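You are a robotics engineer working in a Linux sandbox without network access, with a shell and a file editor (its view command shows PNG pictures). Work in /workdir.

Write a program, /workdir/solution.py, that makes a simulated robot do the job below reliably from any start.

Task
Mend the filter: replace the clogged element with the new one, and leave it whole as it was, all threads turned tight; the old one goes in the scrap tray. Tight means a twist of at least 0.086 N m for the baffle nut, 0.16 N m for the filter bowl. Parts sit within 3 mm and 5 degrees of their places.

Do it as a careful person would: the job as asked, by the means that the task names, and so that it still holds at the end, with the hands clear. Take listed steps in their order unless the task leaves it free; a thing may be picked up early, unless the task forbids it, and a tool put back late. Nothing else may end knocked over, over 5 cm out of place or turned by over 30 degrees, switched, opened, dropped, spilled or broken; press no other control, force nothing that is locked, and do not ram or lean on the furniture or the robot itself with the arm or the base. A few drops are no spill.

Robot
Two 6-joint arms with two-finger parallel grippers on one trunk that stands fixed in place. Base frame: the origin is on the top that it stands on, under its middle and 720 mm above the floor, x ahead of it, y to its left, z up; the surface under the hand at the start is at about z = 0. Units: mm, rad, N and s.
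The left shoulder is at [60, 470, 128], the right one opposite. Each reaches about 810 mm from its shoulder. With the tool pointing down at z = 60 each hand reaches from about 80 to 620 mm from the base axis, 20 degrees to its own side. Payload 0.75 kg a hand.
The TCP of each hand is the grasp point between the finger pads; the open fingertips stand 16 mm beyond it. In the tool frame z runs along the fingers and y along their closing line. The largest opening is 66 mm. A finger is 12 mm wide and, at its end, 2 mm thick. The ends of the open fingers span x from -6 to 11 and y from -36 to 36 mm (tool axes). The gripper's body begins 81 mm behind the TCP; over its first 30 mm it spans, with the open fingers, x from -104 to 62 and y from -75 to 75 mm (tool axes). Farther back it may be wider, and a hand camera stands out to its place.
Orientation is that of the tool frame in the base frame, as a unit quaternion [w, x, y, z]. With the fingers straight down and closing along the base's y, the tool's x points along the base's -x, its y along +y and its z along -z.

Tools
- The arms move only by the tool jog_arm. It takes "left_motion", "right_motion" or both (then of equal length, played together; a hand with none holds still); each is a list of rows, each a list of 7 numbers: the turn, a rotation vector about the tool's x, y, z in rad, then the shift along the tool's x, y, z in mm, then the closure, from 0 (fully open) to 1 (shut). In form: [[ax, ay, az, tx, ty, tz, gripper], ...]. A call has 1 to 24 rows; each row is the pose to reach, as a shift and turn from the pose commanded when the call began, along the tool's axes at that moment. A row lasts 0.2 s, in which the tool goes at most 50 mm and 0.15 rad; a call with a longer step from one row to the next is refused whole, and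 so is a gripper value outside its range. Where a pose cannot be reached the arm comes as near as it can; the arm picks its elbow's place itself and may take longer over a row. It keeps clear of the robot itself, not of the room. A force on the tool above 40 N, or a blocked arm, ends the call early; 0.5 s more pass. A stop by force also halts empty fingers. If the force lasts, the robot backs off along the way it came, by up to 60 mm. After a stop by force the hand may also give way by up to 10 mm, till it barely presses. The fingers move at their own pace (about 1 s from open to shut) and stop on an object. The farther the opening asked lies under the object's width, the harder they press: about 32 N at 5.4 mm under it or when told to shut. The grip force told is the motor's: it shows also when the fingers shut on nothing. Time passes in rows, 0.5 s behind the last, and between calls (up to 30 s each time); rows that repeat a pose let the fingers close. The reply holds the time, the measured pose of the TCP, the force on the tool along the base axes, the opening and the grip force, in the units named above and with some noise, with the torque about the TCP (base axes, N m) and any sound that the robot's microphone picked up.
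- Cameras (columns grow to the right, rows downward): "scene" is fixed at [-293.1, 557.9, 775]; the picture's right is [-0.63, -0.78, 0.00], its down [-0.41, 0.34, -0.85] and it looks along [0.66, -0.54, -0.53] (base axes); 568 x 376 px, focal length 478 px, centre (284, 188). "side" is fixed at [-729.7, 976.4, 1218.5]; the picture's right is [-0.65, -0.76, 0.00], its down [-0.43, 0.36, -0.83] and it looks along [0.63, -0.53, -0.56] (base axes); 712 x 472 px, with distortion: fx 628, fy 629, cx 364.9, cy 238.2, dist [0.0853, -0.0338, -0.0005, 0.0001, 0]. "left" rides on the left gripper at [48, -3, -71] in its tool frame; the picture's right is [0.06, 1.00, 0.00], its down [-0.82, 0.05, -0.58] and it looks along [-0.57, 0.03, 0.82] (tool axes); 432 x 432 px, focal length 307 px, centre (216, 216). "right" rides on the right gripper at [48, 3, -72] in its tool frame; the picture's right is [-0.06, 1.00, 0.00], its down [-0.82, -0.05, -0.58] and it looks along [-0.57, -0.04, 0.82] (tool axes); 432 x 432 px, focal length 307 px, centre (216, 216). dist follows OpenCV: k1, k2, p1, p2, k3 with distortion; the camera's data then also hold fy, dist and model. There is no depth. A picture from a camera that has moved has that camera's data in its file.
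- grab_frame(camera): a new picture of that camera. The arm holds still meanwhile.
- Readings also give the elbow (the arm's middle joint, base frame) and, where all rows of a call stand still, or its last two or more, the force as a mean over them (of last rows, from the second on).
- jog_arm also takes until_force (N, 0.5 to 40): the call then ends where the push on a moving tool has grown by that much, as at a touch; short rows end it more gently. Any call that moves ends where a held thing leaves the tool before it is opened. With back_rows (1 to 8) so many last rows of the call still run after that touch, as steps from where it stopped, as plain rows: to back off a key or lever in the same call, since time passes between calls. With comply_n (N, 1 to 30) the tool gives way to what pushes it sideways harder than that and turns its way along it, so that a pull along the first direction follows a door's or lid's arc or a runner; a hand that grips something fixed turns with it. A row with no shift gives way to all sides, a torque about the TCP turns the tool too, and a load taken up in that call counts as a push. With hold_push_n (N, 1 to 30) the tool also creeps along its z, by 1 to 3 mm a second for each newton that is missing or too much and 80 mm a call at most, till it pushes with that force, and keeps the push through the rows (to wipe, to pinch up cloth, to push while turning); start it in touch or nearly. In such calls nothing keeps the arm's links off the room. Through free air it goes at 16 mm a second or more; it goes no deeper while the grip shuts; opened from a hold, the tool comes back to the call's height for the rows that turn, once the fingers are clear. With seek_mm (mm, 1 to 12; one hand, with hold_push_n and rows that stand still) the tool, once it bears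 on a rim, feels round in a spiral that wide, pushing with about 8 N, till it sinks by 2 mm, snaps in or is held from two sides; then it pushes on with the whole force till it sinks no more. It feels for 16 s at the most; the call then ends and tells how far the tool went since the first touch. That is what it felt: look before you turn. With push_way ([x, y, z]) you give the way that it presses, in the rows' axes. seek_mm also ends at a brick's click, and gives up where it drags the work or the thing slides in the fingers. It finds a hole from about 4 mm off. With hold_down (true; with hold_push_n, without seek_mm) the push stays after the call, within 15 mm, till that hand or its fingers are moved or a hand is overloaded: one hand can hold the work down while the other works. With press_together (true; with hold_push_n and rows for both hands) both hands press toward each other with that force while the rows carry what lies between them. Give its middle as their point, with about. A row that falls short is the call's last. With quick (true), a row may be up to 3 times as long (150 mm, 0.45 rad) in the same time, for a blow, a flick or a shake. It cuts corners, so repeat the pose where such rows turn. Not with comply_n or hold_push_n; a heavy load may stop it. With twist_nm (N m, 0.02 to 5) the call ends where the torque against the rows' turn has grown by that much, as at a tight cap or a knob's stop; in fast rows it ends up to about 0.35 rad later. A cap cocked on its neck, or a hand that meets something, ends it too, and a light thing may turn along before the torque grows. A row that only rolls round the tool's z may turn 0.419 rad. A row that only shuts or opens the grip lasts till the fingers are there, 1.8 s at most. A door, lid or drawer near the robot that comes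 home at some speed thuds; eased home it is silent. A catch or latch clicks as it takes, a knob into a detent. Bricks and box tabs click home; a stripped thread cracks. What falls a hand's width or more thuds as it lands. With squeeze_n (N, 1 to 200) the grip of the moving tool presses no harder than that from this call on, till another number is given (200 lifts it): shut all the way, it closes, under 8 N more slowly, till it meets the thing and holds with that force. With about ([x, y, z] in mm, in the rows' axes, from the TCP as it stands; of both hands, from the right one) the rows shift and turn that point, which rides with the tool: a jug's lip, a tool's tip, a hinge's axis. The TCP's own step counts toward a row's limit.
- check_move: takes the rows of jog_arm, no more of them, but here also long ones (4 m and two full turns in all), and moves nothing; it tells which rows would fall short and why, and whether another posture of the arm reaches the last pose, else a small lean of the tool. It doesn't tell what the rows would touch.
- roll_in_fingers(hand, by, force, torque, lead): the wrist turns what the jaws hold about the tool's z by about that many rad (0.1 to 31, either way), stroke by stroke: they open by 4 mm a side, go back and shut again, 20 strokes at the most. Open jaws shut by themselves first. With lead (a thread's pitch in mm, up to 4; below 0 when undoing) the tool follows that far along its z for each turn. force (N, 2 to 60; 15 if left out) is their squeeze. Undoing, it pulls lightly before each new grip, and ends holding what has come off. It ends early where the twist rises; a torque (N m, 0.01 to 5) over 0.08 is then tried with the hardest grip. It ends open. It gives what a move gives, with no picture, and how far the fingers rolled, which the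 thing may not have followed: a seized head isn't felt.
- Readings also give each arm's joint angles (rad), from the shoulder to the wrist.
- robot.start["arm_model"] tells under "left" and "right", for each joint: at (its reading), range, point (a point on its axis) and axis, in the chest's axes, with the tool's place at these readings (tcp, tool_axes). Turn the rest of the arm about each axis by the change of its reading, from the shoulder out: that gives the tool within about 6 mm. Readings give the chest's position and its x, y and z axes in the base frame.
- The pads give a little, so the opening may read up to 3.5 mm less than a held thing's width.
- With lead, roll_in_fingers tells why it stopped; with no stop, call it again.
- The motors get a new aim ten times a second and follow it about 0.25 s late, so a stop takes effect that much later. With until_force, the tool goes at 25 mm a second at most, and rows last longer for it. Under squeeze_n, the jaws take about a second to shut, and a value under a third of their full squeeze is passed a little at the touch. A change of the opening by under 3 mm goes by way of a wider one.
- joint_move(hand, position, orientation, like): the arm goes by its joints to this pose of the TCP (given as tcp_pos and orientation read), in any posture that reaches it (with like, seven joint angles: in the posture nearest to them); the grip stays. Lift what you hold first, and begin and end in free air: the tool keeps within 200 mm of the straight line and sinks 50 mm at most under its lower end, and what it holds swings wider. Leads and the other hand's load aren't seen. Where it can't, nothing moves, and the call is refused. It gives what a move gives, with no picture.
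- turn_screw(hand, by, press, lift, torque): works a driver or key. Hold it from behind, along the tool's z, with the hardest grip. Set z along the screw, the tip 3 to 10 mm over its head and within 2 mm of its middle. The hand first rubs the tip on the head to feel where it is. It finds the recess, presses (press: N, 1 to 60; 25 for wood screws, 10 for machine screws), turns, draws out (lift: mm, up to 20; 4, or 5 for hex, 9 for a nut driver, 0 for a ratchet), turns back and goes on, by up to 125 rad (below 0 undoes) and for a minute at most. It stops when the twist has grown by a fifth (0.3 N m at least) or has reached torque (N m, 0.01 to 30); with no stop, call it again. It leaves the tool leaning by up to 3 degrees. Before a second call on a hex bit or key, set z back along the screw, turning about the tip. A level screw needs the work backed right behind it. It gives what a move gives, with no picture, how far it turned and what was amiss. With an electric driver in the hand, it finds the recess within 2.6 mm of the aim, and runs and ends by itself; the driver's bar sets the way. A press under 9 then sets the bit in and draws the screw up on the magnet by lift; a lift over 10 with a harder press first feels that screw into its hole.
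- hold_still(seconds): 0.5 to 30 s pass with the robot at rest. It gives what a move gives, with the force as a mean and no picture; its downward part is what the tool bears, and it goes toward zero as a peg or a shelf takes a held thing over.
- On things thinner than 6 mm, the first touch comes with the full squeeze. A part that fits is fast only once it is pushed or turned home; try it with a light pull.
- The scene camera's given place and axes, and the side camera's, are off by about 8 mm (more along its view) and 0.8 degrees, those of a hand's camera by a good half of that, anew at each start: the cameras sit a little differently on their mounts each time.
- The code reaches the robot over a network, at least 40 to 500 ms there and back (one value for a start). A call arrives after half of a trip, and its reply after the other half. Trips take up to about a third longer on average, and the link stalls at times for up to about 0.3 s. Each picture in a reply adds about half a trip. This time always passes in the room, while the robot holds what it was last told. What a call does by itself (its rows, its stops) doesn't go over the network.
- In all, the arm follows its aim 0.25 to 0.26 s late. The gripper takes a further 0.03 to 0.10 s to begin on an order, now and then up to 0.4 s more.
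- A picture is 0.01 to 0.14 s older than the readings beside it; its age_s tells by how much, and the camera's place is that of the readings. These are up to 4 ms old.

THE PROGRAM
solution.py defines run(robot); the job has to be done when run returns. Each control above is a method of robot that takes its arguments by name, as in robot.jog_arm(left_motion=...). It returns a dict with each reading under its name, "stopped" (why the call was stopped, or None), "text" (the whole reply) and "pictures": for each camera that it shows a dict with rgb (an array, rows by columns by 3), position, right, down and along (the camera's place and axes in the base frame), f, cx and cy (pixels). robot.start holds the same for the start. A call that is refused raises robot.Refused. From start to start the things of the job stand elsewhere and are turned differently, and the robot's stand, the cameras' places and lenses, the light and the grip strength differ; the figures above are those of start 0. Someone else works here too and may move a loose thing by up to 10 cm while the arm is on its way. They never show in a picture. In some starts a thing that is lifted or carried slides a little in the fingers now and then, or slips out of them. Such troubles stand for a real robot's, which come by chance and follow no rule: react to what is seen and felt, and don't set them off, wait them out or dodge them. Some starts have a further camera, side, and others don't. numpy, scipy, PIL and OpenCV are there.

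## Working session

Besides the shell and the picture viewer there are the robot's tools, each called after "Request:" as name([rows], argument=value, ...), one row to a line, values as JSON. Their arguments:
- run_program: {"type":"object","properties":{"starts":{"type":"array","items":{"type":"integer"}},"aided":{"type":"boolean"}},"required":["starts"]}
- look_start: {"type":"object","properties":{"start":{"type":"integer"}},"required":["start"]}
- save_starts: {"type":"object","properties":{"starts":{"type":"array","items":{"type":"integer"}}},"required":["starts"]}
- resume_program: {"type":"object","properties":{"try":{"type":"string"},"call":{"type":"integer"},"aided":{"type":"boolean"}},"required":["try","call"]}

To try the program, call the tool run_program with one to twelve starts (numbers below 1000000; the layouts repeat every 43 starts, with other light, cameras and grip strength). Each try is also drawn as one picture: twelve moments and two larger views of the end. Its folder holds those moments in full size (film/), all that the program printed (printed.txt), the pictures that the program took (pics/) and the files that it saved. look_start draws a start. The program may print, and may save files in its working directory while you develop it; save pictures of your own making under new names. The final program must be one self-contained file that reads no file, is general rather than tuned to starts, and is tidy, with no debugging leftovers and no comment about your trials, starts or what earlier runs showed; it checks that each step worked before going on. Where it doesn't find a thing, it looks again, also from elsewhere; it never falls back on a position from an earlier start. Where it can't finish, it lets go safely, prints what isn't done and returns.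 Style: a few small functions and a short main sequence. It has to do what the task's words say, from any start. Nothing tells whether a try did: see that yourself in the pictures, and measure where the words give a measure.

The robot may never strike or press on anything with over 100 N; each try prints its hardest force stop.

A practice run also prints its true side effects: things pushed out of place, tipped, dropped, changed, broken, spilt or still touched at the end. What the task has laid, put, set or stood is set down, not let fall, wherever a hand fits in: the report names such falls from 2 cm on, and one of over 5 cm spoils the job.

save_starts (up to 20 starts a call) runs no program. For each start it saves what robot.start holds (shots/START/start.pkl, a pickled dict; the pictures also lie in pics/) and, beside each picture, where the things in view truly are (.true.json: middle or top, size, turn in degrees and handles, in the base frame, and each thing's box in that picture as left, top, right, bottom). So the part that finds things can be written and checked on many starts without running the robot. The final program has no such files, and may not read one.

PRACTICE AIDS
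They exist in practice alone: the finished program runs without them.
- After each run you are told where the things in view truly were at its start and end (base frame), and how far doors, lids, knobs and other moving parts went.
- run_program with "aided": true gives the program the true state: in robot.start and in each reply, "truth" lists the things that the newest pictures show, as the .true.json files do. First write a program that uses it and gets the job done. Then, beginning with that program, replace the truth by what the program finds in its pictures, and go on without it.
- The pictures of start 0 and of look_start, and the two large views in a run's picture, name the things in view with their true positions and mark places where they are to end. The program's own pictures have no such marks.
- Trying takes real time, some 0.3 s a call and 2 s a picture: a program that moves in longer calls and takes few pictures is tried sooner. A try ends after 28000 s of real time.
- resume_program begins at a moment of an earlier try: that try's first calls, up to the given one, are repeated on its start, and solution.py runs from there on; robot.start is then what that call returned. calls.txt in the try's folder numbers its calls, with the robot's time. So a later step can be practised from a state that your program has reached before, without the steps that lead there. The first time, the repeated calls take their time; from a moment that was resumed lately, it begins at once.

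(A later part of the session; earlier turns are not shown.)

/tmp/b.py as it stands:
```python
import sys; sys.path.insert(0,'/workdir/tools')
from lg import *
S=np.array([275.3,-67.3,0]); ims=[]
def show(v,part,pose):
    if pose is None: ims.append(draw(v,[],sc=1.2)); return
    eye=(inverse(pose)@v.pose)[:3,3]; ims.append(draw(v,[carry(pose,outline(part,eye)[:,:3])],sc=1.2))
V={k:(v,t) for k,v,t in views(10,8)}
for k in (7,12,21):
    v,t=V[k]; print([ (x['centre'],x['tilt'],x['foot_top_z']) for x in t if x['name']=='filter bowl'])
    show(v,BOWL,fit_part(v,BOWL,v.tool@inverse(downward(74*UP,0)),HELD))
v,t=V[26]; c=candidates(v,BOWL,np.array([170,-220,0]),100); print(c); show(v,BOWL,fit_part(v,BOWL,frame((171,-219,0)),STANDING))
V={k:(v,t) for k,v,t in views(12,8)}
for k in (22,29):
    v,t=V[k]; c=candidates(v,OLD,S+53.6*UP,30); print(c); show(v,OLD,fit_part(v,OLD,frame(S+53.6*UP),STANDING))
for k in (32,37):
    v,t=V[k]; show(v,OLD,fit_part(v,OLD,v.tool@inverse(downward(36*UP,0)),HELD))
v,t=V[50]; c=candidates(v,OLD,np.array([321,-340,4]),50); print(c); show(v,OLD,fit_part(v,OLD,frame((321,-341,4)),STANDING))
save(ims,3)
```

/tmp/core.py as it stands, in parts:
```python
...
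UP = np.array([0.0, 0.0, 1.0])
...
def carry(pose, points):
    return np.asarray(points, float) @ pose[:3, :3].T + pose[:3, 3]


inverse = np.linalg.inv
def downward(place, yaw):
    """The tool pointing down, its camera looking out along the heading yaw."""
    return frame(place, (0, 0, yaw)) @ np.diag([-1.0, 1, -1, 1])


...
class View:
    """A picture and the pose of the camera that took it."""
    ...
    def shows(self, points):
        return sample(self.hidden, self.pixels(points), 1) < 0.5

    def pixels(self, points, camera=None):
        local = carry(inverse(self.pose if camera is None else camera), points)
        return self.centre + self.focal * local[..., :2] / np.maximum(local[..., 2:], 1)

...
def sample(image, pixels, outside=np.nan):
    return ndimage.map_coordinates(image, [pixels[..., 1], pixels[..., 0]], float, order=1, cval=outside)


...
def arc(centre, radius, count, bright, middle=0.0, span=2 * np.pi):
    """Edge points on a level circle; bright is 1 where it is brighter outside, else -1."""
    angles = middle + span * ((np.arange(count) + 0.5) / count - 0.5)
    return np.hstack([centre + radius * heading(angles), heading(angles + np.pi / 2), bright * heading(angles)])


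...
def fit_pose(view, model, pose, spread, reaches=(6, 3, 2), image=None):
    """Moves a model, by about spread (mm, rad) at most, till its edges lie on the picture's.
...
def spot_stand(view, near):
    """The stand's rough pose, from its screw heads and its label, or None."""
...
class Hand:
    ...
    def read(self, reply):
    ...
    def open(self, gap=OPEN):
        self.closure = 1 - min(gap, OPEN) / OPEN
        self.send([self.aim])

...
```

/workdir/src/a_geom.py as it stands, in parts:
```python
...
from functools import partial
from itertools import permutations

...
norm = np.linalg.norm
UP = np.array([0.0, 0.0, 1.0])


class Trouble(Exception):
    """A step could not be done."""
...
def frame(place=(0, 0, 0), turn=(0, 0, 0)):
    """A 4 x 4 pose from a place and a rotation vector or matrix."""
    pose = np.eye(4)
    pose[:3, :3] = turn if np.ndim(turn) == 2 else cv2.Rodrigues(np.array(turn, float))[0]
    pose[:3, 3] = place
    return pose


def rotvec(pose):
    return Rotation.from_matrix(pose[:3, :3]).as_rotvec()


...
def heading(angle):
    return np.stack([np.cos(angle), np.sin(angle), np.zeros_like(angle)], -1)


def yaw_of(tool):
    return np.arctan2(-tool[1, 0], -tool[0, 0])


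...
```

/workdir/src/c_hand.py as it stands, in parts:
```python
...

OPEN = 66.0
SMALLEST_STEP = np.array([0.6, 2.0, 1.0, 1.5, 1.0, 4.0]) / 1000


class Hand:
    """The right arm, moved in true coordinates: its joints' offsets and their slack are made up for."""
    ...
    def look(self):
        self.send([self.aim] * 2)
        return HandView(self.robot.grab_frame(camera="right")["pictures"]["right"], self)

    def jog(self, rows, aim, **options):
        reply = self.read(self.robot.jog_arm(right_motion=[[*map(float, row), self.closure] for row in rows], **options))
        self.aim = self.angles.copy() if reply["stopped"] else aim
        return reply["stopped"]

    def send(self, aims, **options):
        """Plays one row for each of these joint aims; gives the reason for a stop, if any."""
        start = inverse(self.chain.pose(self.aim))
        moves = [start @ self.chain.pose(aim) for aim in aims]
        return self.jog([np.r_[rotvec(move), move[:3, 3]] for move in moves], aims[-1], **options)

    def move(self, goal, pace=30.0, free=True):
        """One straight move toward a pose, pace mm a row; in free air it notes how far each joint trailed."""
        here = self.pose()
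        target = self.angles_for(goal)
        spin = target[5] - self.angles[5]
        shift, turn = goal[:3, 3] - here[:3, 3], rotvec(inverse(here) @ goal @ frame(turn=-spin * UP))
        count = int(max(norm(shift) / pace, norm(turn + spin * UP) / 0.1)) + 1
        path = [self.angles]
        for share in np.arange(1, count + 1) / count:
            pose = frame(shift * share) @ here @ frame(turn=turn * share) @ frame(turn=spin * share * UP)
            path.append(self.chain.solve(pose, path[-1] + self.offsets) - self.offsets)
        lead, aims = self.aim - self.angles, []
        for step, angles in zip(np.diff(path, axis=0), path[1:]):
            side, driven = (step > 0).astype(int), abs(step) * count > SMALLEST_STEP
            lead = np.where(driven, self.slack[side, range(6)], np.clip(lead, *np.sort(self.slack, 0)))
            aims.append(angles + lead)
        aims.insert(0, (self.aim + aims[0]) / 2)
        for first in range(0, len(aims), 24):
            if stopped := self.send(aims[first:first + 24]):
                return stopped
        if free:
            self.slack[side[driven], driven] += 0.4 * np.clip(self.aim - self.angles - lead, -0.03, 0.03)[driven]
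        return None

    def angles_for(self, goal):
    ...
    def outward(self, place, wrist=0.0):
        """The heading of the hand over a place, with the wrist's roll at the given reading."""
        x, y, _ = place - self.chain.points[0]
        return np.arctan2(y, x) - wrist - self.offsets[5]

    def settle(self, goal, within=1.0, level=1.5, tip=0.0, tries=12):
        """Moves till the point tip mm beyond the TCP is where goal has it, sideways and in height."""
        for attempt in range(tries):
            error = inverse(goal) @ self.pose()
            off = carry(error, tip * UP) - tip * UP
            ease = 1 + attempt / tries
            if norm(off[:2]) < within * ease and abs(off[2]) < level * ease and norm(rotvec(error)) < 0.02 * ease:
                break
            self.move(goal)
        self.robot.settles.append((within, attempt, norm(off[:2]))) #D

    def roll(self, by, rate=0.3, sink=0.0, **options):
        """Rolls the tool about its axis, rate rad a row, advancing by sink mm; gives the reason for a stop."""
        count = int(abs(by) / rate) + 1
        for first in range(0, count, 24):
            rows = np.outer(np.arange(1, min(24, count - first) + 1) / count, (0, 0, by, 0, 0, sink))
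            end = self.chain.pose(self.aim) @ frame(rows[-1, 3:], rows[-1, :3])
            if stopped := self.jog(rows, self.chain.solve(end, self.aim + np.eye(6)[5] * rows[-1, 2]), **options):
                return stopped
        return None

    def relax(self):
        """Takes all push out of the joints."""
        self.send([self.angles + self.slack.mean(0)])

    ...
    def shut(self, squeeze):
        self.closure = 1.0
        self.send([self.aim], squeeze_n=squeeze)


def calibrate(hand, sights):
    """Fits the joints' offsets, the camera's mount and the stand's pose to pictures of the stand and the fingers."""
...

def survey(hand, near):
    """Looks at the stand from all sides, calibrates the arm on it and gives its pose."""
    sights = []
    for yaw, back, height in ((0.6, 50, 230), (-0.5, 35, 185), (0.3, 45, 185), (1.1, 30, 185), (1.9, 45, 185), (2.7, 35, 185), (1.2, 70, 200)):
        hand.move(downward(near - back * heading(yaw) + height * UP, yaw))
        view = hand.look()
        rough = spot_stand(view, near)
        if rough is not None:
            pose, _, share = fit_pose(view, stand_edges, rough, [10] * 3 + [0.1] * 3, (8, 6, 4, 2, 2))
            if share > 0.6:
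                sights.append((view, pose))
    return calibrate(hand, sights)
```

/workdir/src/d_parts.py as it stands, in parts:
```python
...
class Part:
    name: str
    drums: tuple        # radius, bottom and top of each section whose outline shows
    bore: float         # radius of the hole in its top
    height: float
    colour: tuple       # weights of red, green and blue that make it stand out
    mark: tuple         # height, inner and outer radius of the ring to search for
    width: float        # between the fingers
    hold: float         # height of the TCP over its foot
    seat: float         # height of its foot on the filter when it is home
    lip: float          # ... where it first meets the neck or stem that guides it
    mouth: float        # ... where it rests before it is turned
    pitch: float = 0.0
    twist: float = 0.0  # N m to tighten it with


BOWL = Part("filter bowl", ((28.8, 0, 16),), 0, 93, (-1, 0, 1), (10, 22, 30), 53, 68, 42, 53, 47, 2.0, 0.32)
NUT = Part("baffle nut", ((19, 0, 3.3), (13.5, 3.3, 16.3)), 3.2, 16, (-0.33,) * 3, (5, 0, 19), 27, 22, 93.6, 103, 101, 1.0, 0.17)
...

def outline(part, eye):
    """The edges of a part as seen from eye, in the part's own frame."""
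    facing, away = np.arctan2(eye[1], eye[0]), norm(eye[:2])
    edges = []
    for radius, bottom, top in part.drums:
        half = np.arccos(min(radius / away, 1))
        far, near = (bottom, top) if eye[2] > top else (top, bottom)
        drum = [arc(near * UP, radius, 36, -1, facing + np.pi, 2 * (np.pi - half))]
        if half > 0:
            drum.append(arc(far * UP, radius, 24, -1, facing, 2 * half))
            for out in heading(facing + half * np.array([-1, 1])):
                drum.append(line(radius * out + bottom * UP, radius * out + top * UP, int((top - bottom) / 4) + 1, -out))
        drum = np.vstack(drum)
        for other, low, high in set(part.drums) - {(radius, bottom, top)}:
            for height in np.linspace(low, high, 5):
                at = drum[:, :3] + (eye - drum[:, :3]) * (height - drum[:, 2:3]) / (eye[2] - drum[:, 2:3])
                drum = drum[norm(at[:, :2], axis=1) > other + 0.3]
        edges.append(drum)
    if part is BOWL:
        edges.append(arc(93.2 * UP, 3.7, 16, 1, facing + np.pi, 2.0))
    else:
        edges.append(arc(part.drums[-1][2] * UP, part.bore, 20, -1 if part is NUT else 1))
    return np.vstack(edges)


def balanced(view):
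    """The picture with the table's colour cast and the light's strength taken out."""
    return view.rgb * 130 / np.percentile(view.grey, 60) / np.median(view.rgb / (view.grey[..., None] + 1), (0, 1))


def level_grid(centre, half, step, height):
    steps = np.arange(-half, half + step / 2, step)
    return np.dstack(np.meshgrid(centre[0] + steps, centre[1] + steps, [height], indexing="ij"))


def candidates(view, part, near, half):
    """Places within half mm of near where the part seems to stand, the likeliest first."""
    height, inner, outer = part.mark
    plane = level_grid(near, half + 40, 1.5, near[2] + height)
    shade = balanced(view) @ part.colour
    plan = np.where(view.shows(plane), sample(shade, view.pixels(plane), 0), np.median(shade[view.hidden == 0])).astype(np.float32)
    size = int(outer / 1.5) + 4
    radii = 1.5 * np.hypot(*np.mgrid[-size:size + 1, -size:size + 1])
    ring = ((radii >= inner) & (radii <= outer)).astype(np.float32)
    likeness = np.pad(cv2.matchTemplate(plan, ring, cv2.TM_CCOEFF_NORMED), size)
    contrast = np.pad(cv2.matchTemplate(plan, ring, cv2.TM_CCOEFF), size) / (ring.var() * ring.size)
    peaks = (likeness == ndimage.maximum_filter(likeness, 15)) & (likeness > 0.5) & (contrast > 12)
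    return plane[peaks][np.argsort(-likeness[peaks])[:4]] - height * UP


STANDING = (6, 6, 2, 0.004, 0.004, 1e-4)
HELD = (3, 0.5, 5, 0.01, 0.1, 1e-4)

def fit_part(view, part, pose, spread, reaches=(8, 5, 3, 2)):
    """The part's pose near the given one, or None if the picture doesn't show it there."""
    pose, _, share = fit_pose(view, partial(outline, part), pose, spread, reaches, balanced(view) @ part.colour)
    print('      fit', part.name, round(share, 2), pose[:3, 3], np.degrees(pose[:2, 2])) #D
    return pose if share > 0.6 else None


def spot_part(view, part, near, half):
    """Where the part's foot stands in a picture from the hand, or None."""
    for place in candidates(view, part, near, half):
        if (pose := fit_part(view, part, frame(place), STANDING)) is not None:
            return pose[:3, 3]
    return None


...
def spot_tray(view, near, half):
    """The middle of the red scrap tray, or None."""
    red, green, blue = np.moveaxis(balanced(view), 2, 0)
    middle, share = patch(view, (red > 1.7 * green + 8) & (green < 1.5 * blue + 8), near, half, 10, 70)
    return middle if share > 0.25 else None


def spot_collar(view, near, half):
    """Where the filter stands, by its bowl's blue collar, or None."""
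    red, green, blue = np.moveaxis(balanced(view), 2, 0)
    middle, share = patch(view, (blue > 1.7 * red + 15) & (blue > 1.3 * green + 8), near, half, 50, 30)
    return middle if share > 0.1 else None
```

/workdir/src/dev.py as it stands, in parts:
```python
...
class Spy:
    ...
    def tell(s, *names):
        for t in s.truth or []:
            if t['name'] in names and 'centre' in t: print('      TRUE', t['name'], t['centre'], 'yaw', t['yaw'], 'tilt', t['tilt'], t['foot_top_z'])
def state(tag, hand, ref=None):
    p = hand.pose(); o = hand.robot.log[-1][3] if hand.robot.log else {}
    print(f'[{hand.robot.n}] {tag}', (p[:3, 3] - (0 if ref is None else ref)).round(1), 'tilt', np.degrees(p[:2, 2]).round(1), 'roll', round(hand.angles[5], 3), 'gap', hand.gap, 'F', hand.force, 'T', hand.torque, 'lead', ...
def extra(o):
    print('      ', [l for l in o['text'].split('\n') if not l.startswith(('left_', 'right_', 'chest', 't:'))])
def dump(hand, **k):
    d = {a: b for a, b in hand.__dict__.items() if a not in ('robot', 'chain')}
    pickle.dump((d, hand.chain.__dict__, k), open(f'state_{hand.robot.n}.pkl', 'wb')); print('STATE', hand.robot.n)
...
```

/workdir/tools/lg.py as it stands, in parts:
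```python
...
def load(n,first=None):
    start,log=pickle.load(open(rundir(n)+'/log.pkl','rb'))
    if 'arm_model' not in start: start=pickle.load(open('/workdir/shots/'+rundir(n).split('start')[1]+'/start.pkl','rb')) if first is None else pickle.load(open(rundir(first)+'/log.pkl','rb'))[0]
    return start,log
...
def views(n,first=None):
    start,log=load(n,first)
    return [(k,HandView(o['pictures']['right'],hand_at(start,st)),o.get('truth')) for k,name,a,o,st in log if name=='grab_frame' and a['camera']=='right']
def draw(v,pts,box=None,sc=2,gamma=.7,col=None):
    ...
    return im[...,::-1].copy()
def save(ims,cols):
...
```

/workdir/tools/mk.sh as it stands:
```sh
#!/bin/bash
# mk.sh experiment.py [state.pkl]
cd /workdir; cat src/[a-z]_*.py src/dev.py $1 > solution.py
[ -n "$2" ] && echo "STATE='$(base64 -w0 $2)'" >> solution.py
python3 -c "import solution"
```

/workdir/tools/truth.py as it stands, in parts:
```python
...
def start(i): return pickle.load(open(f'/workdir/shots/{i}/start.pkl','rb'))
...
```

View /workdir/v/m.png

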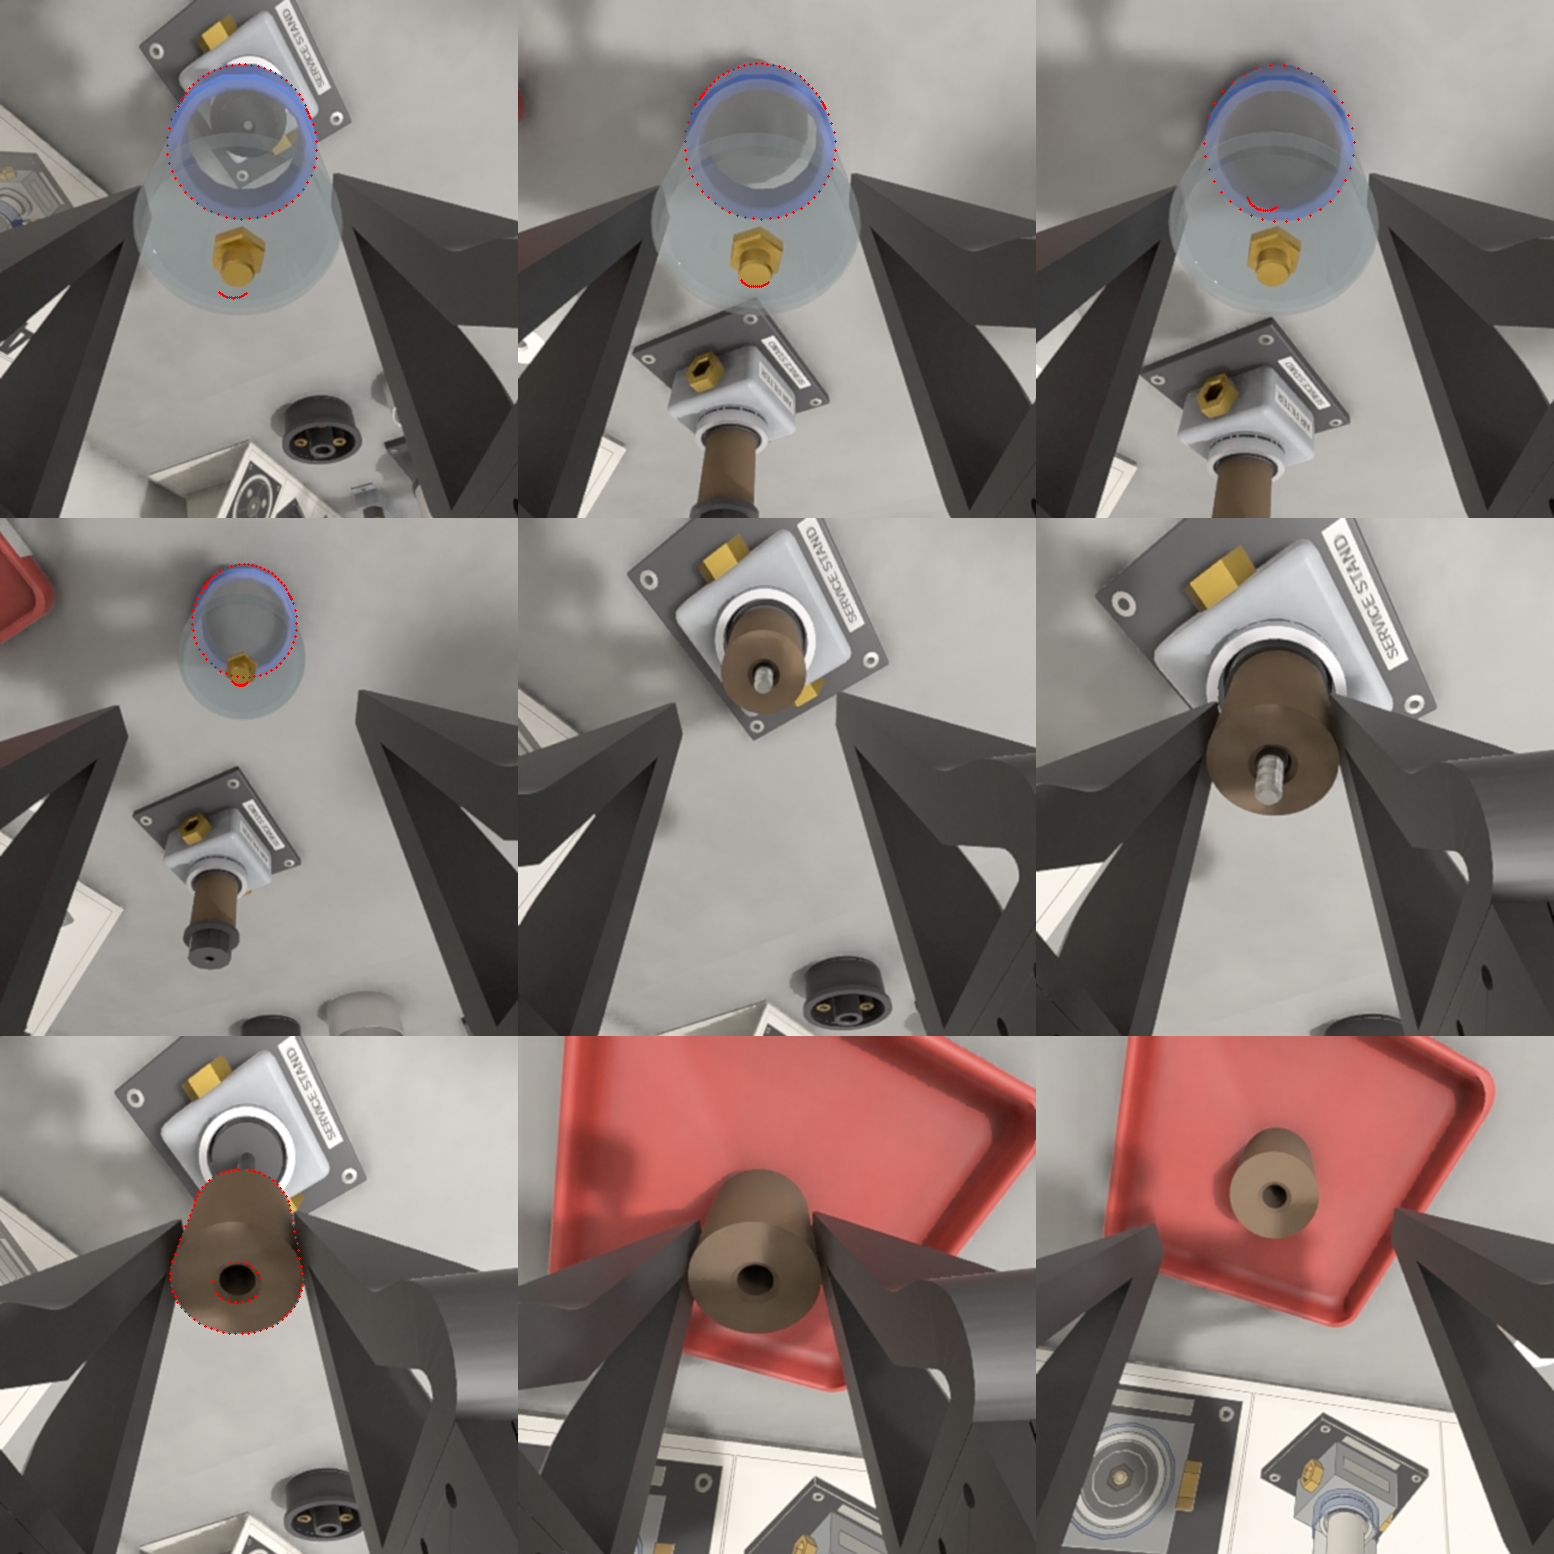

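```bash
cd /workdir && python3 - <<'E'
s=open('src/d_parts.py').read()
s=s.replace('''    colour: tuple       # weights of red, green and blue that make it stand out
''','''    shade: object       # a function of red, green and blue that is high on it
''')
a=s.index('BOWL = Part'); b=s.index('def outline')
s=s[:a]+'''BOWL = Part("filter bowl", ((28.8, 0, 16), (6.0, 82, 87), (3.7, 87, 93.2)), 0, 93,
            lambda r, g, b: np.minimum(250 * abs(b - r) / (b + r + 10), 90), (10, 22, 30), 53, 68, 42, 53, 47, 2.0, 0.32)
NUT = Part("baffle nut", ((19, 0, 3.3), (13.5, 3.3, 16.3)), 3.2, 16,
           lambda r, g, b: -(r + g + b) / 3, (5, 0, 19), 27, 23, 93.6, 103, 100, 1.0, 0.2)
NEW = Part("new element", ((16, 0, 39.6),), 5.9, 40,
           lambda r, g, b: (r + g + b) / 3, (40, 5, 16), 32, 36, 53.6, 103, 53.6)
OLD = replace(NEW, name="clogged element", bore=0, shade=lambda r, g, b: 300 * (g - b) / (g + b + 20), mark=(35, 0, 17))


'''+s[b:]
s=s.replace('''    if part is BOWL:
        edges.append(arc(93.2 * UP, 3.7, 16, 1, facing + np.pi, 2.0))
    else:
''','''    if part.bore:
''')
s=s.replace('''    return view.rgb * 130 / np.percentile(view.grey, 60) / np.median(view.rgb / (view.grey[..., None] + 1), (0, 1))
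''','''    tints = view.rgb / (view.grey[..., None] + 1)
    cast = np.median(tints[np.ptp(tints, axis=2) <= max(0.4, np.percentile(np.ptp(tints, axis=2), 10))], 0)
    return np.moveaxis(view.rgb * 130 / np.percentile(view.grey, 60) / cast, 2, 0)
''').replace('"""The picture with the table\'s','"""Red, green and blue with the').replace('balanced(view) @ part.colour','part.shade(*balanced(view))').replace('np.moveaxis(balanced(view), 2, 0)','balanced(view)')
open('src/d_parts.py','w').write(s)
E
cat >> /tmp/b.py <<'E'
V10={k:(v,t) for k,v,t in views(10,8)}
def sh(v,p): return cv2.cvtColor(cv2.resize((p.shade(*balanced(v))*2.5).clip(0,255).astype(np.uint8),None,fx=1.2,fy=1.2),cv2.COLOR_GRAY2BGR)
v=V10[12][0]; pose=fit_part(v,BOWL,v.tool@inverse(downward(74*UP,0)),HELD); eye=(inverse(pose)@v.pose)[:3,3]
ims[7]=draw(v,[carry(pose,outline(BOWL,eye)[:,:3])],box=(160,175,240,255),sc=6)
ims[2]=sh(v,BOWL); ims[6]=sh(V[50][0],OLD)
save(ims,3)
E
python3 /tmp/b.py
```

```text
[([285.0, -69.0, 173.0], 2, [125.0, 221.0])]
      fit filter bowl 0.79 [276.65 -68.39 129.27] [-0.91  0.35]
[([178.0, -220.0, 67.0], 2, [19.0, 114.0])]
      fit filter bowl 0.69 [ 171.6  -219.99   22.76] [-0.84 -0.12]
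[([178.0, -219.0, 47.0], 1, [0.0, 94.0])]
      fit filter bowl 0.71 [ 171.43 -217.88    3.32] [-1.22 -1.38]
[[ 172.5 -217.5    0. ]]
      fit filter bowl 0.8 [ 171.94 -217.55    2.24] [-0.5  -0.69]
[[272.8 -63.8  53.6]]
      fit clogged element 0.8 [275.75 -67.41  53.13] [0.13 0.1 ]
[[268.3 -74.3  53.6]]
      fit clogged element 1.0 [274.45 -68.51  54.61] [-0.05  0.07]
      fit clogged element 0.94 [275.84 -67.74 120.58] [1.18 1.5 ]
      fit clogged element 0.94 [ 320.72 -340.36   16.16] [-0.33 -0.93]
[[ 322.5 -340.     4. ]]
      fit clogged element 0.95 [ 321.65 -339.18    5.88] [-0.11 -0.61]
      fit filter bowl 0.69 [ 171.6  -219.99   22.76] [-0.84 -0.12]
```

View /workdir/v/m.png

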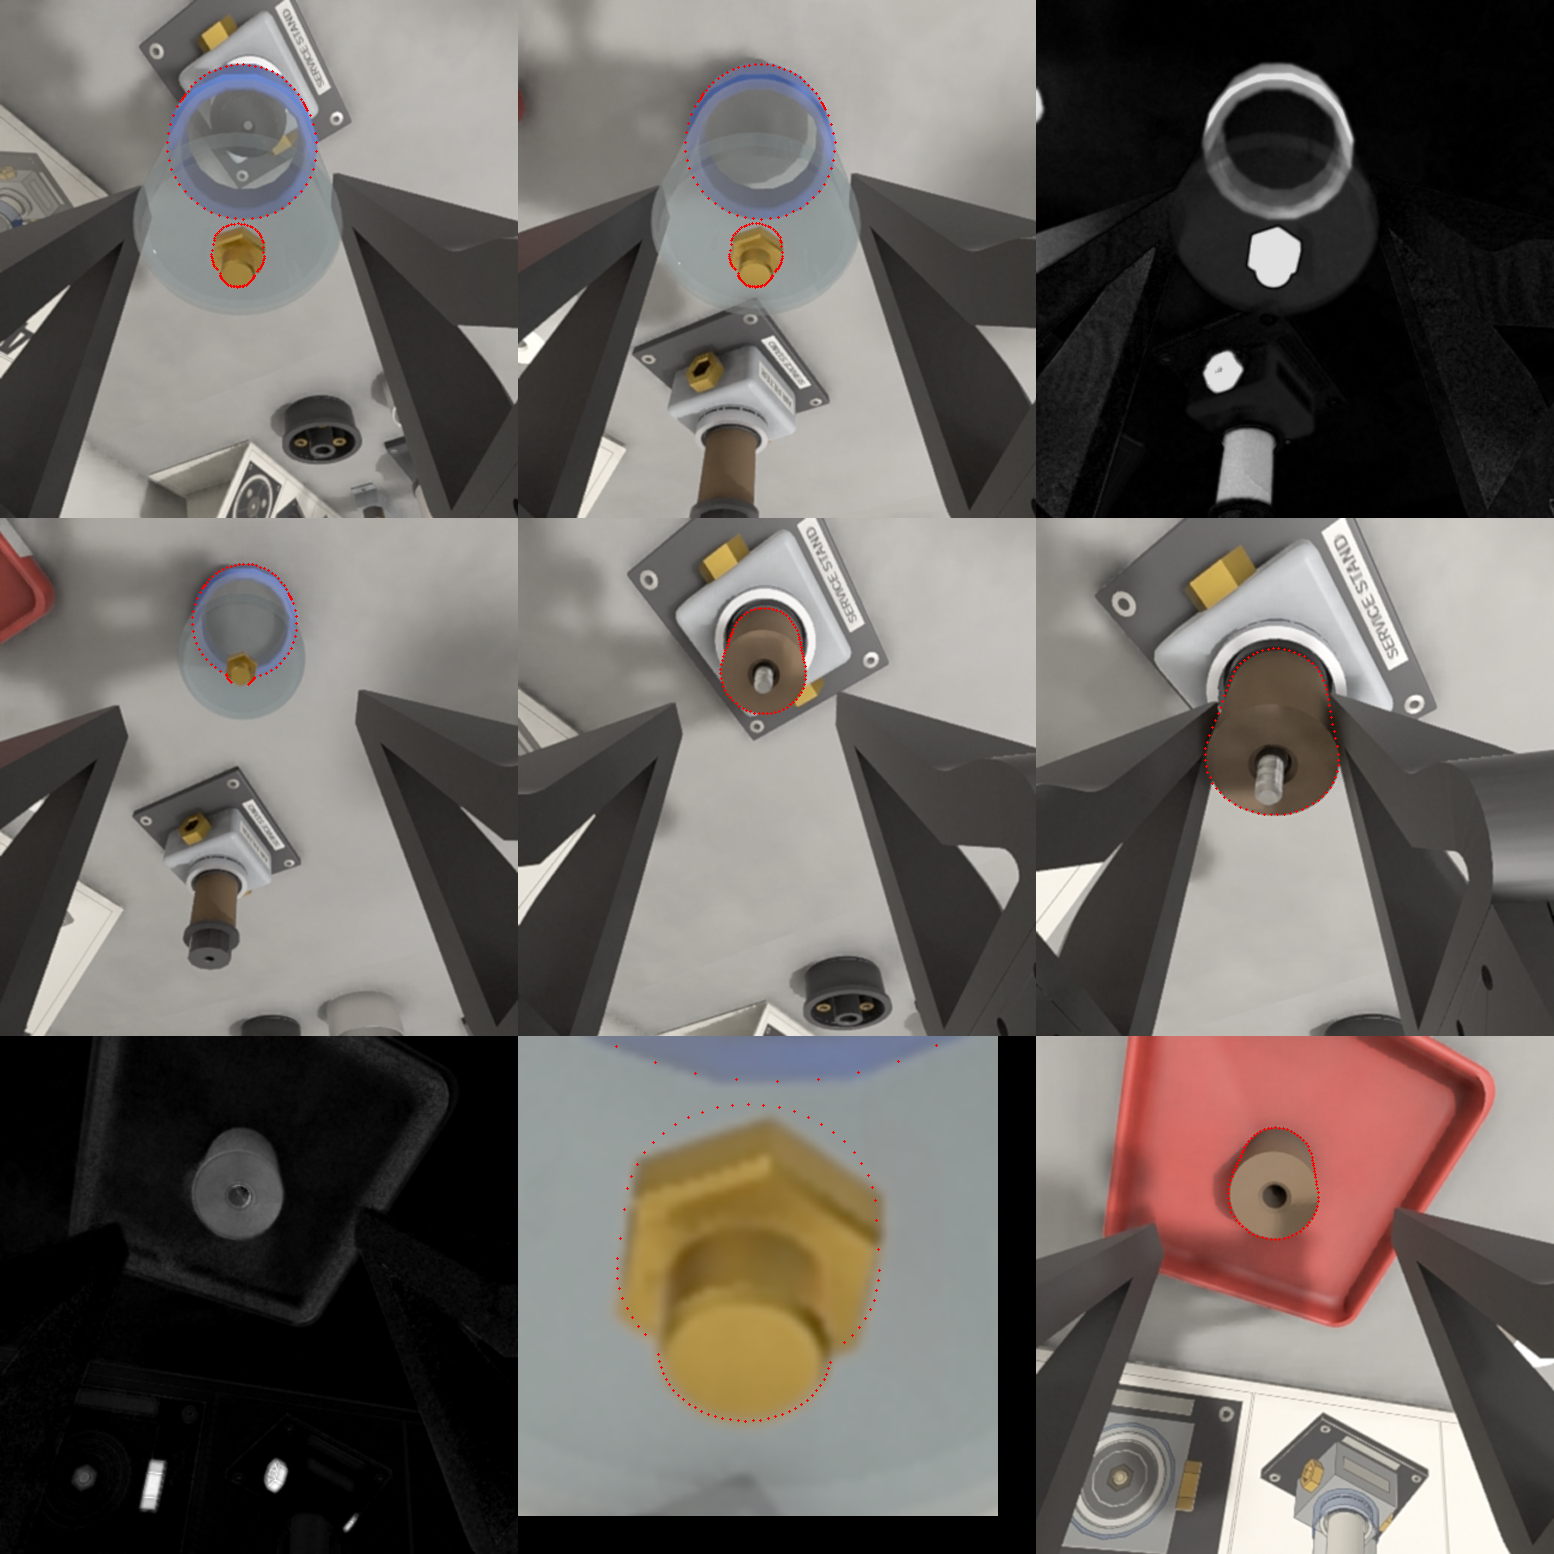

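```bash
cd /workdir && sed -i 's/((28.8, 0, 16), (6.0, 82, 87), (3.7, 87, 93.2))/((29.3, 0, 16), (5.9, 83.5, 87), (3.8, 87, 93.6))/' src/d_parts.py && python3 /tmp/b.py | grep bowl; cat > /tmp/a.py <<'E'
import sys; sys.path.insert(0,'/workdir/tools')
from lg import *
s,log=load(14,8)
for k,name,a,o,st in log:
    if k in (87,): print(o['text']); print({a:b for a,b in o.items() if a not in ('text','truth')})
E
python3 /tmp/a.py
```

```text
      fit filter bowl 0.83 [277.13 -67.77 127.01] [-0.65  0.68]
      fit filter bowl 0.77 [ 172.02 -219.41   20.53] [-0.63  0.27]
      fit filter bowl 0.77 [ 171.87 -217.13    0.93] [-0.96 -1.  ]
      fit filter bowl 0.88 [ 172.38 -216.96   -0.85] [-0.57 -0.63]
      fit filter bowl 0.77 [ 172.02 -219.41   20.53] [-0.63  0.27]
t: 705.8
left_tcp_pos: [396.9, 470.4, 281.0]
left_orientation: [-0.003, -0.001, 1.0, -0.003]
left_ft_force: [0.3, 0.1, -0.1]
left_torque: [-0.03, -0.04, 0.03]
left_finger_gap: 66.0
left_gripper_force: 0.1
left_joint angles: [-0.003, -0.058, 0.0, 1.461, 0.005, 1.745, -0.002]
left_elbow: [101.9, 470.2, 431.3]
right_tcp_pos: [281.3, -65.7, 116.3]
right_orientation: [0.016, -0.08, 0.997, -0.001]
right_ft_force: [-3.5, -5.9, -1.2]
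right_torque: [0.35, -0.18, -0.26]
right_finger_gap: 26.4
right_gripper_force: 31.7
right_joint angles: [1.082, 0.379, 0.0, 1.424, -0.028, 1.325, 0.927]
right_elbow: [138.1, -323.2, 385.0]
right joints allow a turn about the tool's z of: [2.094, -3.84]
chest position: [-0.0, -0.1, 128.0]
chest axes: [[1.0, 0.0, 0.0], [0.0, 1.0, 0.0], [0.0, 0.0, 1.0]]
stopped in row 9 (right hand): the torque grew by the amount asked; the commanded pose is now the measured one
{'stopped': 'stopped in row 9 (right hand): the torque grew by the amount asked; the commanded pose is now the measured one', 't': 705.8, 'left_tcp_pos': [396.9, 470.4, 281.0], 'left_orientation': [-0.003, -0.001, 1.0, -0.003], 'left_ft_force': [0.3, 0.1, -0.1], 'left_torque': [-0.03, -0.04, 0.03], 'left_finger_gap': 66.0, 'left_gripper_force': 0.1, 'left_joint angles': [-0.003, -0.058, 0.0, 1.461, 0.005, 1.745, -0.002], 'left_elbow': [101.9, 470.2, 431.3], 'right_tcp_pos': [281.3, -65.7, 116.3], 'right_orientation': [0.016, -0.08, 0.997, -0.001], 'right_ft_force': [-3.5, -5.9, -1.2], 'right_torque': [0.35, -0.18, -0.26], 'right_finger_gap': 26.4, 'right_gripper_force': 31.7, 'right_joint angles': [1.082, 0.379, 0.0, 1.424, -0.028, 1.325, 0.927], 'right_elbow': [138.1, -323.2, 385.0], "right joints allow a turn about the tool's z of": [2.094, -3.84], 'chest position': [-0.0, -0.1, 128.0], 'chest axes': [[1.0, 0.0, 0.0], [0.0, 1.0, 0.0], [0.0, 0.0, 1.0]], 'stopped in row 9 (right hand)': 'the torque grew by the amount asked; the commanded pose is now the measured one', 'pictures': {}}
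```

```bash
cd /workdir && python3 - <<'E'
s=open('src/c_hand.py').read()
s=s.replace('''        self.aim = self.angles.copy() if reply["stopped"] else aim
        return reply["stopped"]
''','''        self.aim = self.angles + ROLL * self.twist() / ROLL_STIFFNESS if reply["stopped"] else aim
        if reply["stopped"] and 'torque grew' not in reply["stopped"]: state('STOP', self); extra(reply) #D
        return reply["stopped"]

    def twist(self):
        """The torque that the tool puts on what it holds, in the direction that tightens."""
        return -self.torque @ self.pose()[:3, 2]
''')
s=s.replace('''OPEN = 66.0
''','''OPEN = 66.0
ROLL = np.eye(6)[5]
ROLL_STIFFNESS = 12.0   # N m per rad
''').replace('np.eye(6)[5] * rows','ROLL * rows')
s=s.replace('''            if stopped := self.send(aims[first:first + 24]):
                return stopped
''','''            if stopped := self.send(aims[first:first + 24]):
                raise Trouble(stopped)
''').replace('''[driven]
        return None
''','''[driven]
''')
s=s.replace('''    def settle(self''','''    def over(self, place, wrist=0.0):
        """The tool pointing down at a place, leaning out as far as its reach calls for."""
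        lean = np.clip((norm((place - self.chain.points[0])[:2]) - 505) / 240, 0, 0.75)
        across = heading(self.outward(place, -self.offsets[5]) - np.pi / 2)
        return frame(place, lean * across) @ downward(0, self.outward(place, 0 if lean else wrist))

    def settle(self''')
s=s.replace("norm(rotvec(error)) < 0.02 * ease","norm(error[:2, 2]) < 0.02 * ease")
a=s.index('def survey')
s=s[:a]+'''def survey(hand, near):
    """Looks at the stand from all sides, calibrates the arm on it and gives its place, or None if it isn't there."""
    sights = []
    for yaw, back, height in ((0.6, 50, 230), (-0.5, 35, 185), (0.3, 45, 185), (1.1, 30, 185),
                              (1.9, 45, 185), (2.7, 35, 185), (1.2, 70, 200)):
        hand.move(downward(near - back * heading(yaw) + height * UP, yaw))
        view = hand.look()
        rough = spot_stand(view, near)
        if rough is not None:
            pose, _, share = fit_pose(view, stand_edges, rough, [10] * 3 + [0.1] * 3, (8, 6, 4, 2, 2))
            if share > 0.6:
                sights.append((view, pose))
                near = sights[0][1][:3, 3] * LEVEL
    print('sights', len(sights)) #D
    return calibrate(hand, sights)[:3, 3] if len(sights) >= 4 else None

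'''
open('src/c_hand.py','w').write(s)
s=open('src/a_geom.py').read()
s=s.replace('''UP = np.array([0.0, 0.0, 1.0])
''','''UP = np.array([0.0, 0.0, 1.0])
LEVEL = 1 - UP
''').replace('from itertools import permutations','from itertools import chain, permutations')
open('src/a_geom.py','w').write(s)
E
cat > src/e_skills.py <<'E'

# ---------------------------------------------------------------- finding things

CLEAR = 128.0   # height at which a carried part's foot passes over everything
STROKE = 2.85   # the wrist rolls from minus this to plus this
TRUNK = np.zeros(3)
GRIPPER = np.array([(-104, -30, 0), (-104, 30, 0), (0, -75, 0), (0, 75, 0), (62, -30, 0), (62, 30, 0)])


@dataclass
class Bench:
    """The hand, and where the things of the job were last seen."""
    hand: Hand
    stand: np.ndarray
    views: list
    places: dict


def travel(hand, goal, height):
    """Up, across at this height or above, and down to a pose."""
    here = hand.pose()
    if norm((goal - here)[:2, 3]) > 10:
        if here[2, 3] < height - 5:
            hand.move(frame((height - here[2, 3]) * UP) @ here, 15)
        if goal[2, 3] < height - 5:
            hand.move(frame((height - goal[2, 3]) * UP) @ goal)
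    hand.move(goal)


def look_at(hand, place, height=160):
    travel(hand, hand.over(place) @ frame((30, 0, -height)), 160)
    return hand.look()


def sweep(hand):
    """Pictures of all the table within the arm's reach."""
    for reach, bearings in ((260, (0.1, 1.0)), (410, (1.2, 0.7, 0.2)), (560, (0.85, 1.1, 1.35))):
        for bearing in bearings:
            yield look_at(hand, hand.chain.points[0] * LEVEL + reach * heading(bearing), 250)


def find_stand(hand):
    pictures = hand.robot.start["pictures"]
    for view in chain((View(pictures[name]) for name in ("scene", "side") if name in pictures), sweep(hand)):
        near = spot_collar(view, *TABLE)
        if near is not None and (stand := survey(hand, near)) is not None:
            return stand
    raise Trouble("the filter was not found")


def find(bench, name, spot):
    """Where a thing is, seen from right above it: where it was before, or else anywhere in reach."""
    known = [bench.places[name]] if name in bench.places else []
    for near in chain(known, (spot(view, *TABLE) for view in chain(bench.views, sweep(bench.hand)))):
        for _ in range(3):
            if near is None:
                break
            near, before = spot(look_at(bench.hand, near), near * LEVEL, 130), near
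            if near is not None and norm(near - before) < 25:
                bench.places[name] = near
                print('found', name, near) #D
                return near
    raise Trouble(f"the {name} was not found")


def free_spot(bench):
    """A bare place on the table near the stand, with room around it for the hand."""
    grid = level_grid(*TABLE, 5, 0)
    room = 5 * ndimage.distance_transform_edt(sum(bare(view, grid) for view in bench.views))
    reach = norm((grid - bench.hand.chain.points[0]) * LEVEL, axis=2)
    margins = [room - 45, reach - 200, 520 - reach, norm(grid - TRUNK, axis=2) - 140, norm(grid - bench.stand, axis=2) - 115]
    margins += [norm(grid - place, axis=2) - 105 for place in bench.places.values()]
    score = np.minimum(np.min(margins, 0), 25) - 0.1 * norm(grid - bench.stand, axis=2)
    print('spot', grid.reshape(-1, 3)[score.argmax()], np.array([m.ravel()[score.argmax()] for m in margins]).round()) #D
    return grid.reshape(-1, 3)[score.argmax()]


def roomy_wrist(bench, place):
    """The wrist's roll that keeps the gripper's body clearest of the trunk and the other things."""
    others = np.array([other for other in (bench.stand, *bench.places.values()) if norm((other - place)[:2]) > 30])

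    def room(wrist):
        body = carry(bench.hand.over(place, wrist), GRIPPER) * LEVEL
        return min(norm(body - TRUNK, axis=1).min() - 45, norm(body[:, None] - others, axis=2).min(), 30) - abs(wrist)

    return max(np.arange(-2.4, 2.5, 0.3), key=room)


# ---------------------------------------------------------------- handling

def in_hand(hand, part, guess=None):
    """The held part's pose in the tool frame."""
    view = hand.look()
    guess = inverse(downward(part.hold * UP, 0)) if guess is None else guess
    pose = fit_part(view, part, view.tool @ guess, HELD) if abs(hand.gap - part.width) < 4 else None
    hand.robot.tell(part.name) #D
    if pose is None:
        raise Trouble(f"the {part.name} is not in the hand")
    held = inverse(view.tool) @ pose
    print(f'[{hand.robot.n}] held', part.name, held[:3, 3], np.degrees(held[:2, 2]), hand.gap) #D
    return held


def holding(held, foot, yaw):
    """The tool's pose that stands the held part upright with its foot at this place."""
    return frame(foot, yaw * UP) @ inverse(held)


def lower(hand, goal, step):
    """Lowers the tool toward a pose, and a little past it, till it bears on something; gives the height left."""
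    free = []
    for height in np.arange(hand.pose()[2, 3] - goal[2, 3] - step, -7 - step, -step):
        hand.move(frame(height * UP) @ goal, free=False)
        left = hand.pose()[2, 3] - goal[2, 3]
        free.append(hand.force[2])
        if left - height > 5 or left - height > 2 and hand.force[2] > np.median(free[:5]) + 4:
            break
    state(f'   lowered {height:.1f} {np.round(free)}', hand, goal[:3, 3]) #D
    return left


def lift(hand, by, pace=10):
    hand.move(frame(by * UP) @ hand.pose(), pace, free=False)


def release(hand, part):
    hand.relax()
    hand.open(part.width + 20)
    hand.move(hand.pose() @ frame((part.hold - part.height - 30) * UP), 10)
    hand.open()


def pick(bench, part):
    """Takes a part from the table; gives its pose in the hand."""
    hand = bench.hand
    for _ in range(4):
        place = find(bench, part.name, partial(spot_part, part))
        wrist = roomy_wrist(bench, place)
        above = hand.over(place + part.hold * UP, wrist) @ frame((part.hold - part.height - 35) * UP)
        travel(hand, above, 160)
        hand.settle(above, 1.5, 3)
        place = spot_part(part, hand.look(), place * LEVEL, 10)
        if place is not None:
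            hand.open(part.width + 24)
            hand.settle(hand.over(place * LEVEL + part.hold * UP, wrist), 0.8, 1.2)
            hand.shut(32)
            state('picked', hand, place) #D
            if abs(hand.gap - part.width) < 4:
                del bench.places[part.name]
                lift(hand, 20, 6)
                return in_hand(hand, part)
            release(hand, part)
    raise Trouble(f"the {part.name} could not be picked up")


def set_down(bench, part, held, place):
    hand = bench.hand
    yaw = hand.outward(place, roomy_wrist(bench, place))
    travel(hand, holding(held, place + 25 * UP, yaw), CLEAR + held[2, 3])
    held = in_hand(hand, part, held)
    hand.settle(holding(held, place + 10 * UP, yaw), 1.5, 3)
    if lower(hand, holding(held, place, yaw), 2) > 5:
        raise Trouble(f"something is in the way of the {part.name}")
    release(hand, part)
    bench.places[part.name] = place
    hand.look(); hand.robot.tell(part.name) #D


def offer(bench, part, held, wrist):
    """Lowers the held part onto the filter till it rests there."""
    hand, yaw = bench.hand, bench.hand.outward(bench.stand, wrist)
    travel(hand, holding(held, bench.stand + (CLEAR - 8) * UP, yaw), CLEAR + held[2, 3])
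    for _ in range(4):
        held = in_hand(hand, part, held)
        hand.settle(holding(held, bench.stand + (hand.pose() @ held)[2, 3] * UP, yaw), 1.2, 3, held[2, 3])
        hand.move(holding(held, bench.stand + (part.lip + 7) * UP, yaw), 6)
        hand.settle(holding(held, bench.stand + (part.lip + 4) * UP, yaw), 0.6, 1.5, held[2, 3])
        hand.look(); hand.robot.tell(part.name) #D
        left = lower(hand, holding(held, bench.stand + part.mouth * UP, yaw), 1.5 if part.pitch else 3)
        hand.look(); hand.robot.tell(part.name) #D
        if left < 2.5:
            return held
        hand.move(holding(held, bench.stand + (part.lip + 10) * UP, yaw), 6, free=False)
    raise Trouble(f"the {part.name} would not go onto the filter")


def grip(bench, part, foot, wrist, squeeze=32):
    """Grips a part that sits on the filter with its foot at this height."""
    hand = bench.hand
    goal = downward(bench.stand + (foot + part.hold) * UP, hand.outward(bench.stand, wrist))
    if norm((hand.pose() - goal)[:3, 3]) > 15:
        above = frame((part.height - part.hold + 35) * UP) @ goal
        travel(hand, above, 170)
        hand.settle(above, 1.5, 3)
    else:
        hand.relax()
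        hand.open(part.width + 16)
        hand.roll(wrist - hand.aim[5])
    hand.settle(goal, 0.9, 1.8)
    hand.shut(squeeze)
    state('grip', hand, goal[:3, 3]) #D
    if abs(hand.gap - part.width) > 4:
        raise Trouble(f"the {part.name} was not gripped on the filter")


def unscrew(bench, part):
    """Turns a part off its thread and lifts it; gives its pose in the hand."""
    hand, rise = bench.hand, part.pitch * STROKE / np.pi
    for foot in np.arange(part.seat, part.mouth + 4 * rise, rise):
        grip(bench, part, min(foot, part.mouth), STROKE)
        hand.roll(-2 * STROKE, sink=-rise)
        if foot + rise > part.mouth - 0.5:
            height = hand.pose()[2, 3]
            lift(hand, 7, 3)
            state('pull', hand, bench.stand + height * UP) #D
            if hand.pose()[2, 3] > height + 3.5:
                hand.move(downward(bench.stand + (CLEAR + part.hold) * UP, yaw_of(hand.pose())), 8, free=False)
                return in_hand(hand, part)
    raise Trouble(f"the {part.name} did not come off")


def tighten(hand, part):
    """Twists on in small steps; tells whether the part's torque was reached."""
    twists = []
    while len(twists) < 30 and hand.aim[5] < STROKE + 0.15:
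        hand.roll(0.015)
        twists.append(hand.twist())
        if len(twists) > 2 and np.median(twists[-3:]) > part.twist:
            break
    print('twists', np.array(twists)) #D
    return len(twists) > 2 and np.median(twists[-3:]) > part.twist


def screw_on(bench, part, held):
    hand, sink = bench.hand, part.pitch * STROKE / np.pi
    offer(bench, part, held, -STROKE)
    for foot in np.arange(part.mouth - sink, part.seat - 5 * sink, -sink):
        stopped = hand.roll(STROKE - hand.aim[5], 0.15, sink, twist_nm=0.6 * part.twist)
        state('stroke', hand, bench.stand) #D
        if stopped and tighten(hand, part):
            break
        grip(bench, part, max(foot, part.seat), -STROKE)
    else:
        raise Trouble(f"the {part.name} did not come tight")
    release(hand, part)
    check_home(bench, part)


def check_home(bench, part):
    pose = fit_part(bench.hand.look(), part, frame(bench.stand + part.seat * UP), ON_FILTER)
    bench.hand.robot.tell(part.name) #D
    if pose is None or abs(pose[2, 3] - bench.stand[2] - part.seat) > 2.5:
        raise Trouble(f"the {part.name} is not home")


def draw_off(bench, part):
    grip(bench, part, part.seat, 0)
    bench.hand.move(downward(bench.stand + (CLEAR + part.hold) * UP, yaw_of(bench.hand.pose())), 6, free=False)
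    return in_hand(bench.hand, part)


def slide_on(bench, part, held):
    offer(bench, part, held, 0)
    release(bench.hand, part)
    check_home(bench, part)

E
python3 - <<'E'
s=open('/workdir/src/d_parts.py').read()
s=s.replace('def spot_part(view, part, near, half)','def spot_part(part, view, near, half)')
s=s.replace('''HELD = (''','''ON_FILTER = (0.4, 0.4, 4, 0.01, 0.01, 1e-4)
HELD = (''')
s=s.replace('''def level_grid''','''TABLE = (np.array([280.0, -180.0, 0.0]), 340)   # middle and half width of the part of the table that is searched


def level_grid''')
s+='''
def bare(view, grid):
    """Which of these places on the table the picture shows empty."""
    colours = balanced(view)
    grey = colours.mean(0)
    plain = (ndimage.gaussian_gradient_magnitude(grey, 1.5) < 3) & (np.ptp(colours, axis=0) < 14) & (abs(grey - 115) < 45)
    return (sample(plain, view.pixels(grid), 0) > 0.5) & view.shows(grid)

'''
open('/workdir/src/d_parts.py','w').write(s)
s=open('/workdir/src/dev.py').read()
s=s.replace("if t['name'] in names and","if t['name'] in [n.replace('new ','') for n in names] and")
s=s.replace("o.get('stopped'), o.get('t'))","(o.get('stopped') or '')[:130], o.get('t'))")
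open('/workdir/src/dev.py','w').write(s)
E
cat > /tmp/full.py <<'E'
def main(robot):
    hand = robot.hand = Hand(robot)
    try:
        stand = find_stand(hand); robot.tell('filter bowl')
        bench = Bench(hand, stand, list(sweep(hand)), {})
        find(bench, "scrap tray", spot_tray); robot.tell('scrap tray')
        find(bench, NEW.name, partial(spot_part, NEW)); robot.tell('element')
        print((hand.slack*1000).round())
        for part in (BOWL, NUT):
            set_down(bench, part, unscrew(bench, part), free_spot(bench))
        tray = find(bench, "scrap tray", spot_tray)
        set_down(bench, OLD, draw_off(bench, OLD), tray + 4 * UP)
        slide_on(bench, NEW, pick(bench, NEW))
        for part in (NUT, BOWL):
            dump(hand, stand=stand, places=bench.places)
            screw_on(bench, part, pick(bench, part))
        lift(hand, 40)
        print('DONE')
    except Trouble as t:
        print('TROUBLE', t); hand.look(); robot.tell('element','filter bowl','baffle nut','clogged element')
    print((hand.slack*1000).round()); print([(a,b) for a,b,c in robot.settles])
E
tools/mk.sh /tmp/full.py
```

```text
(no output)
```

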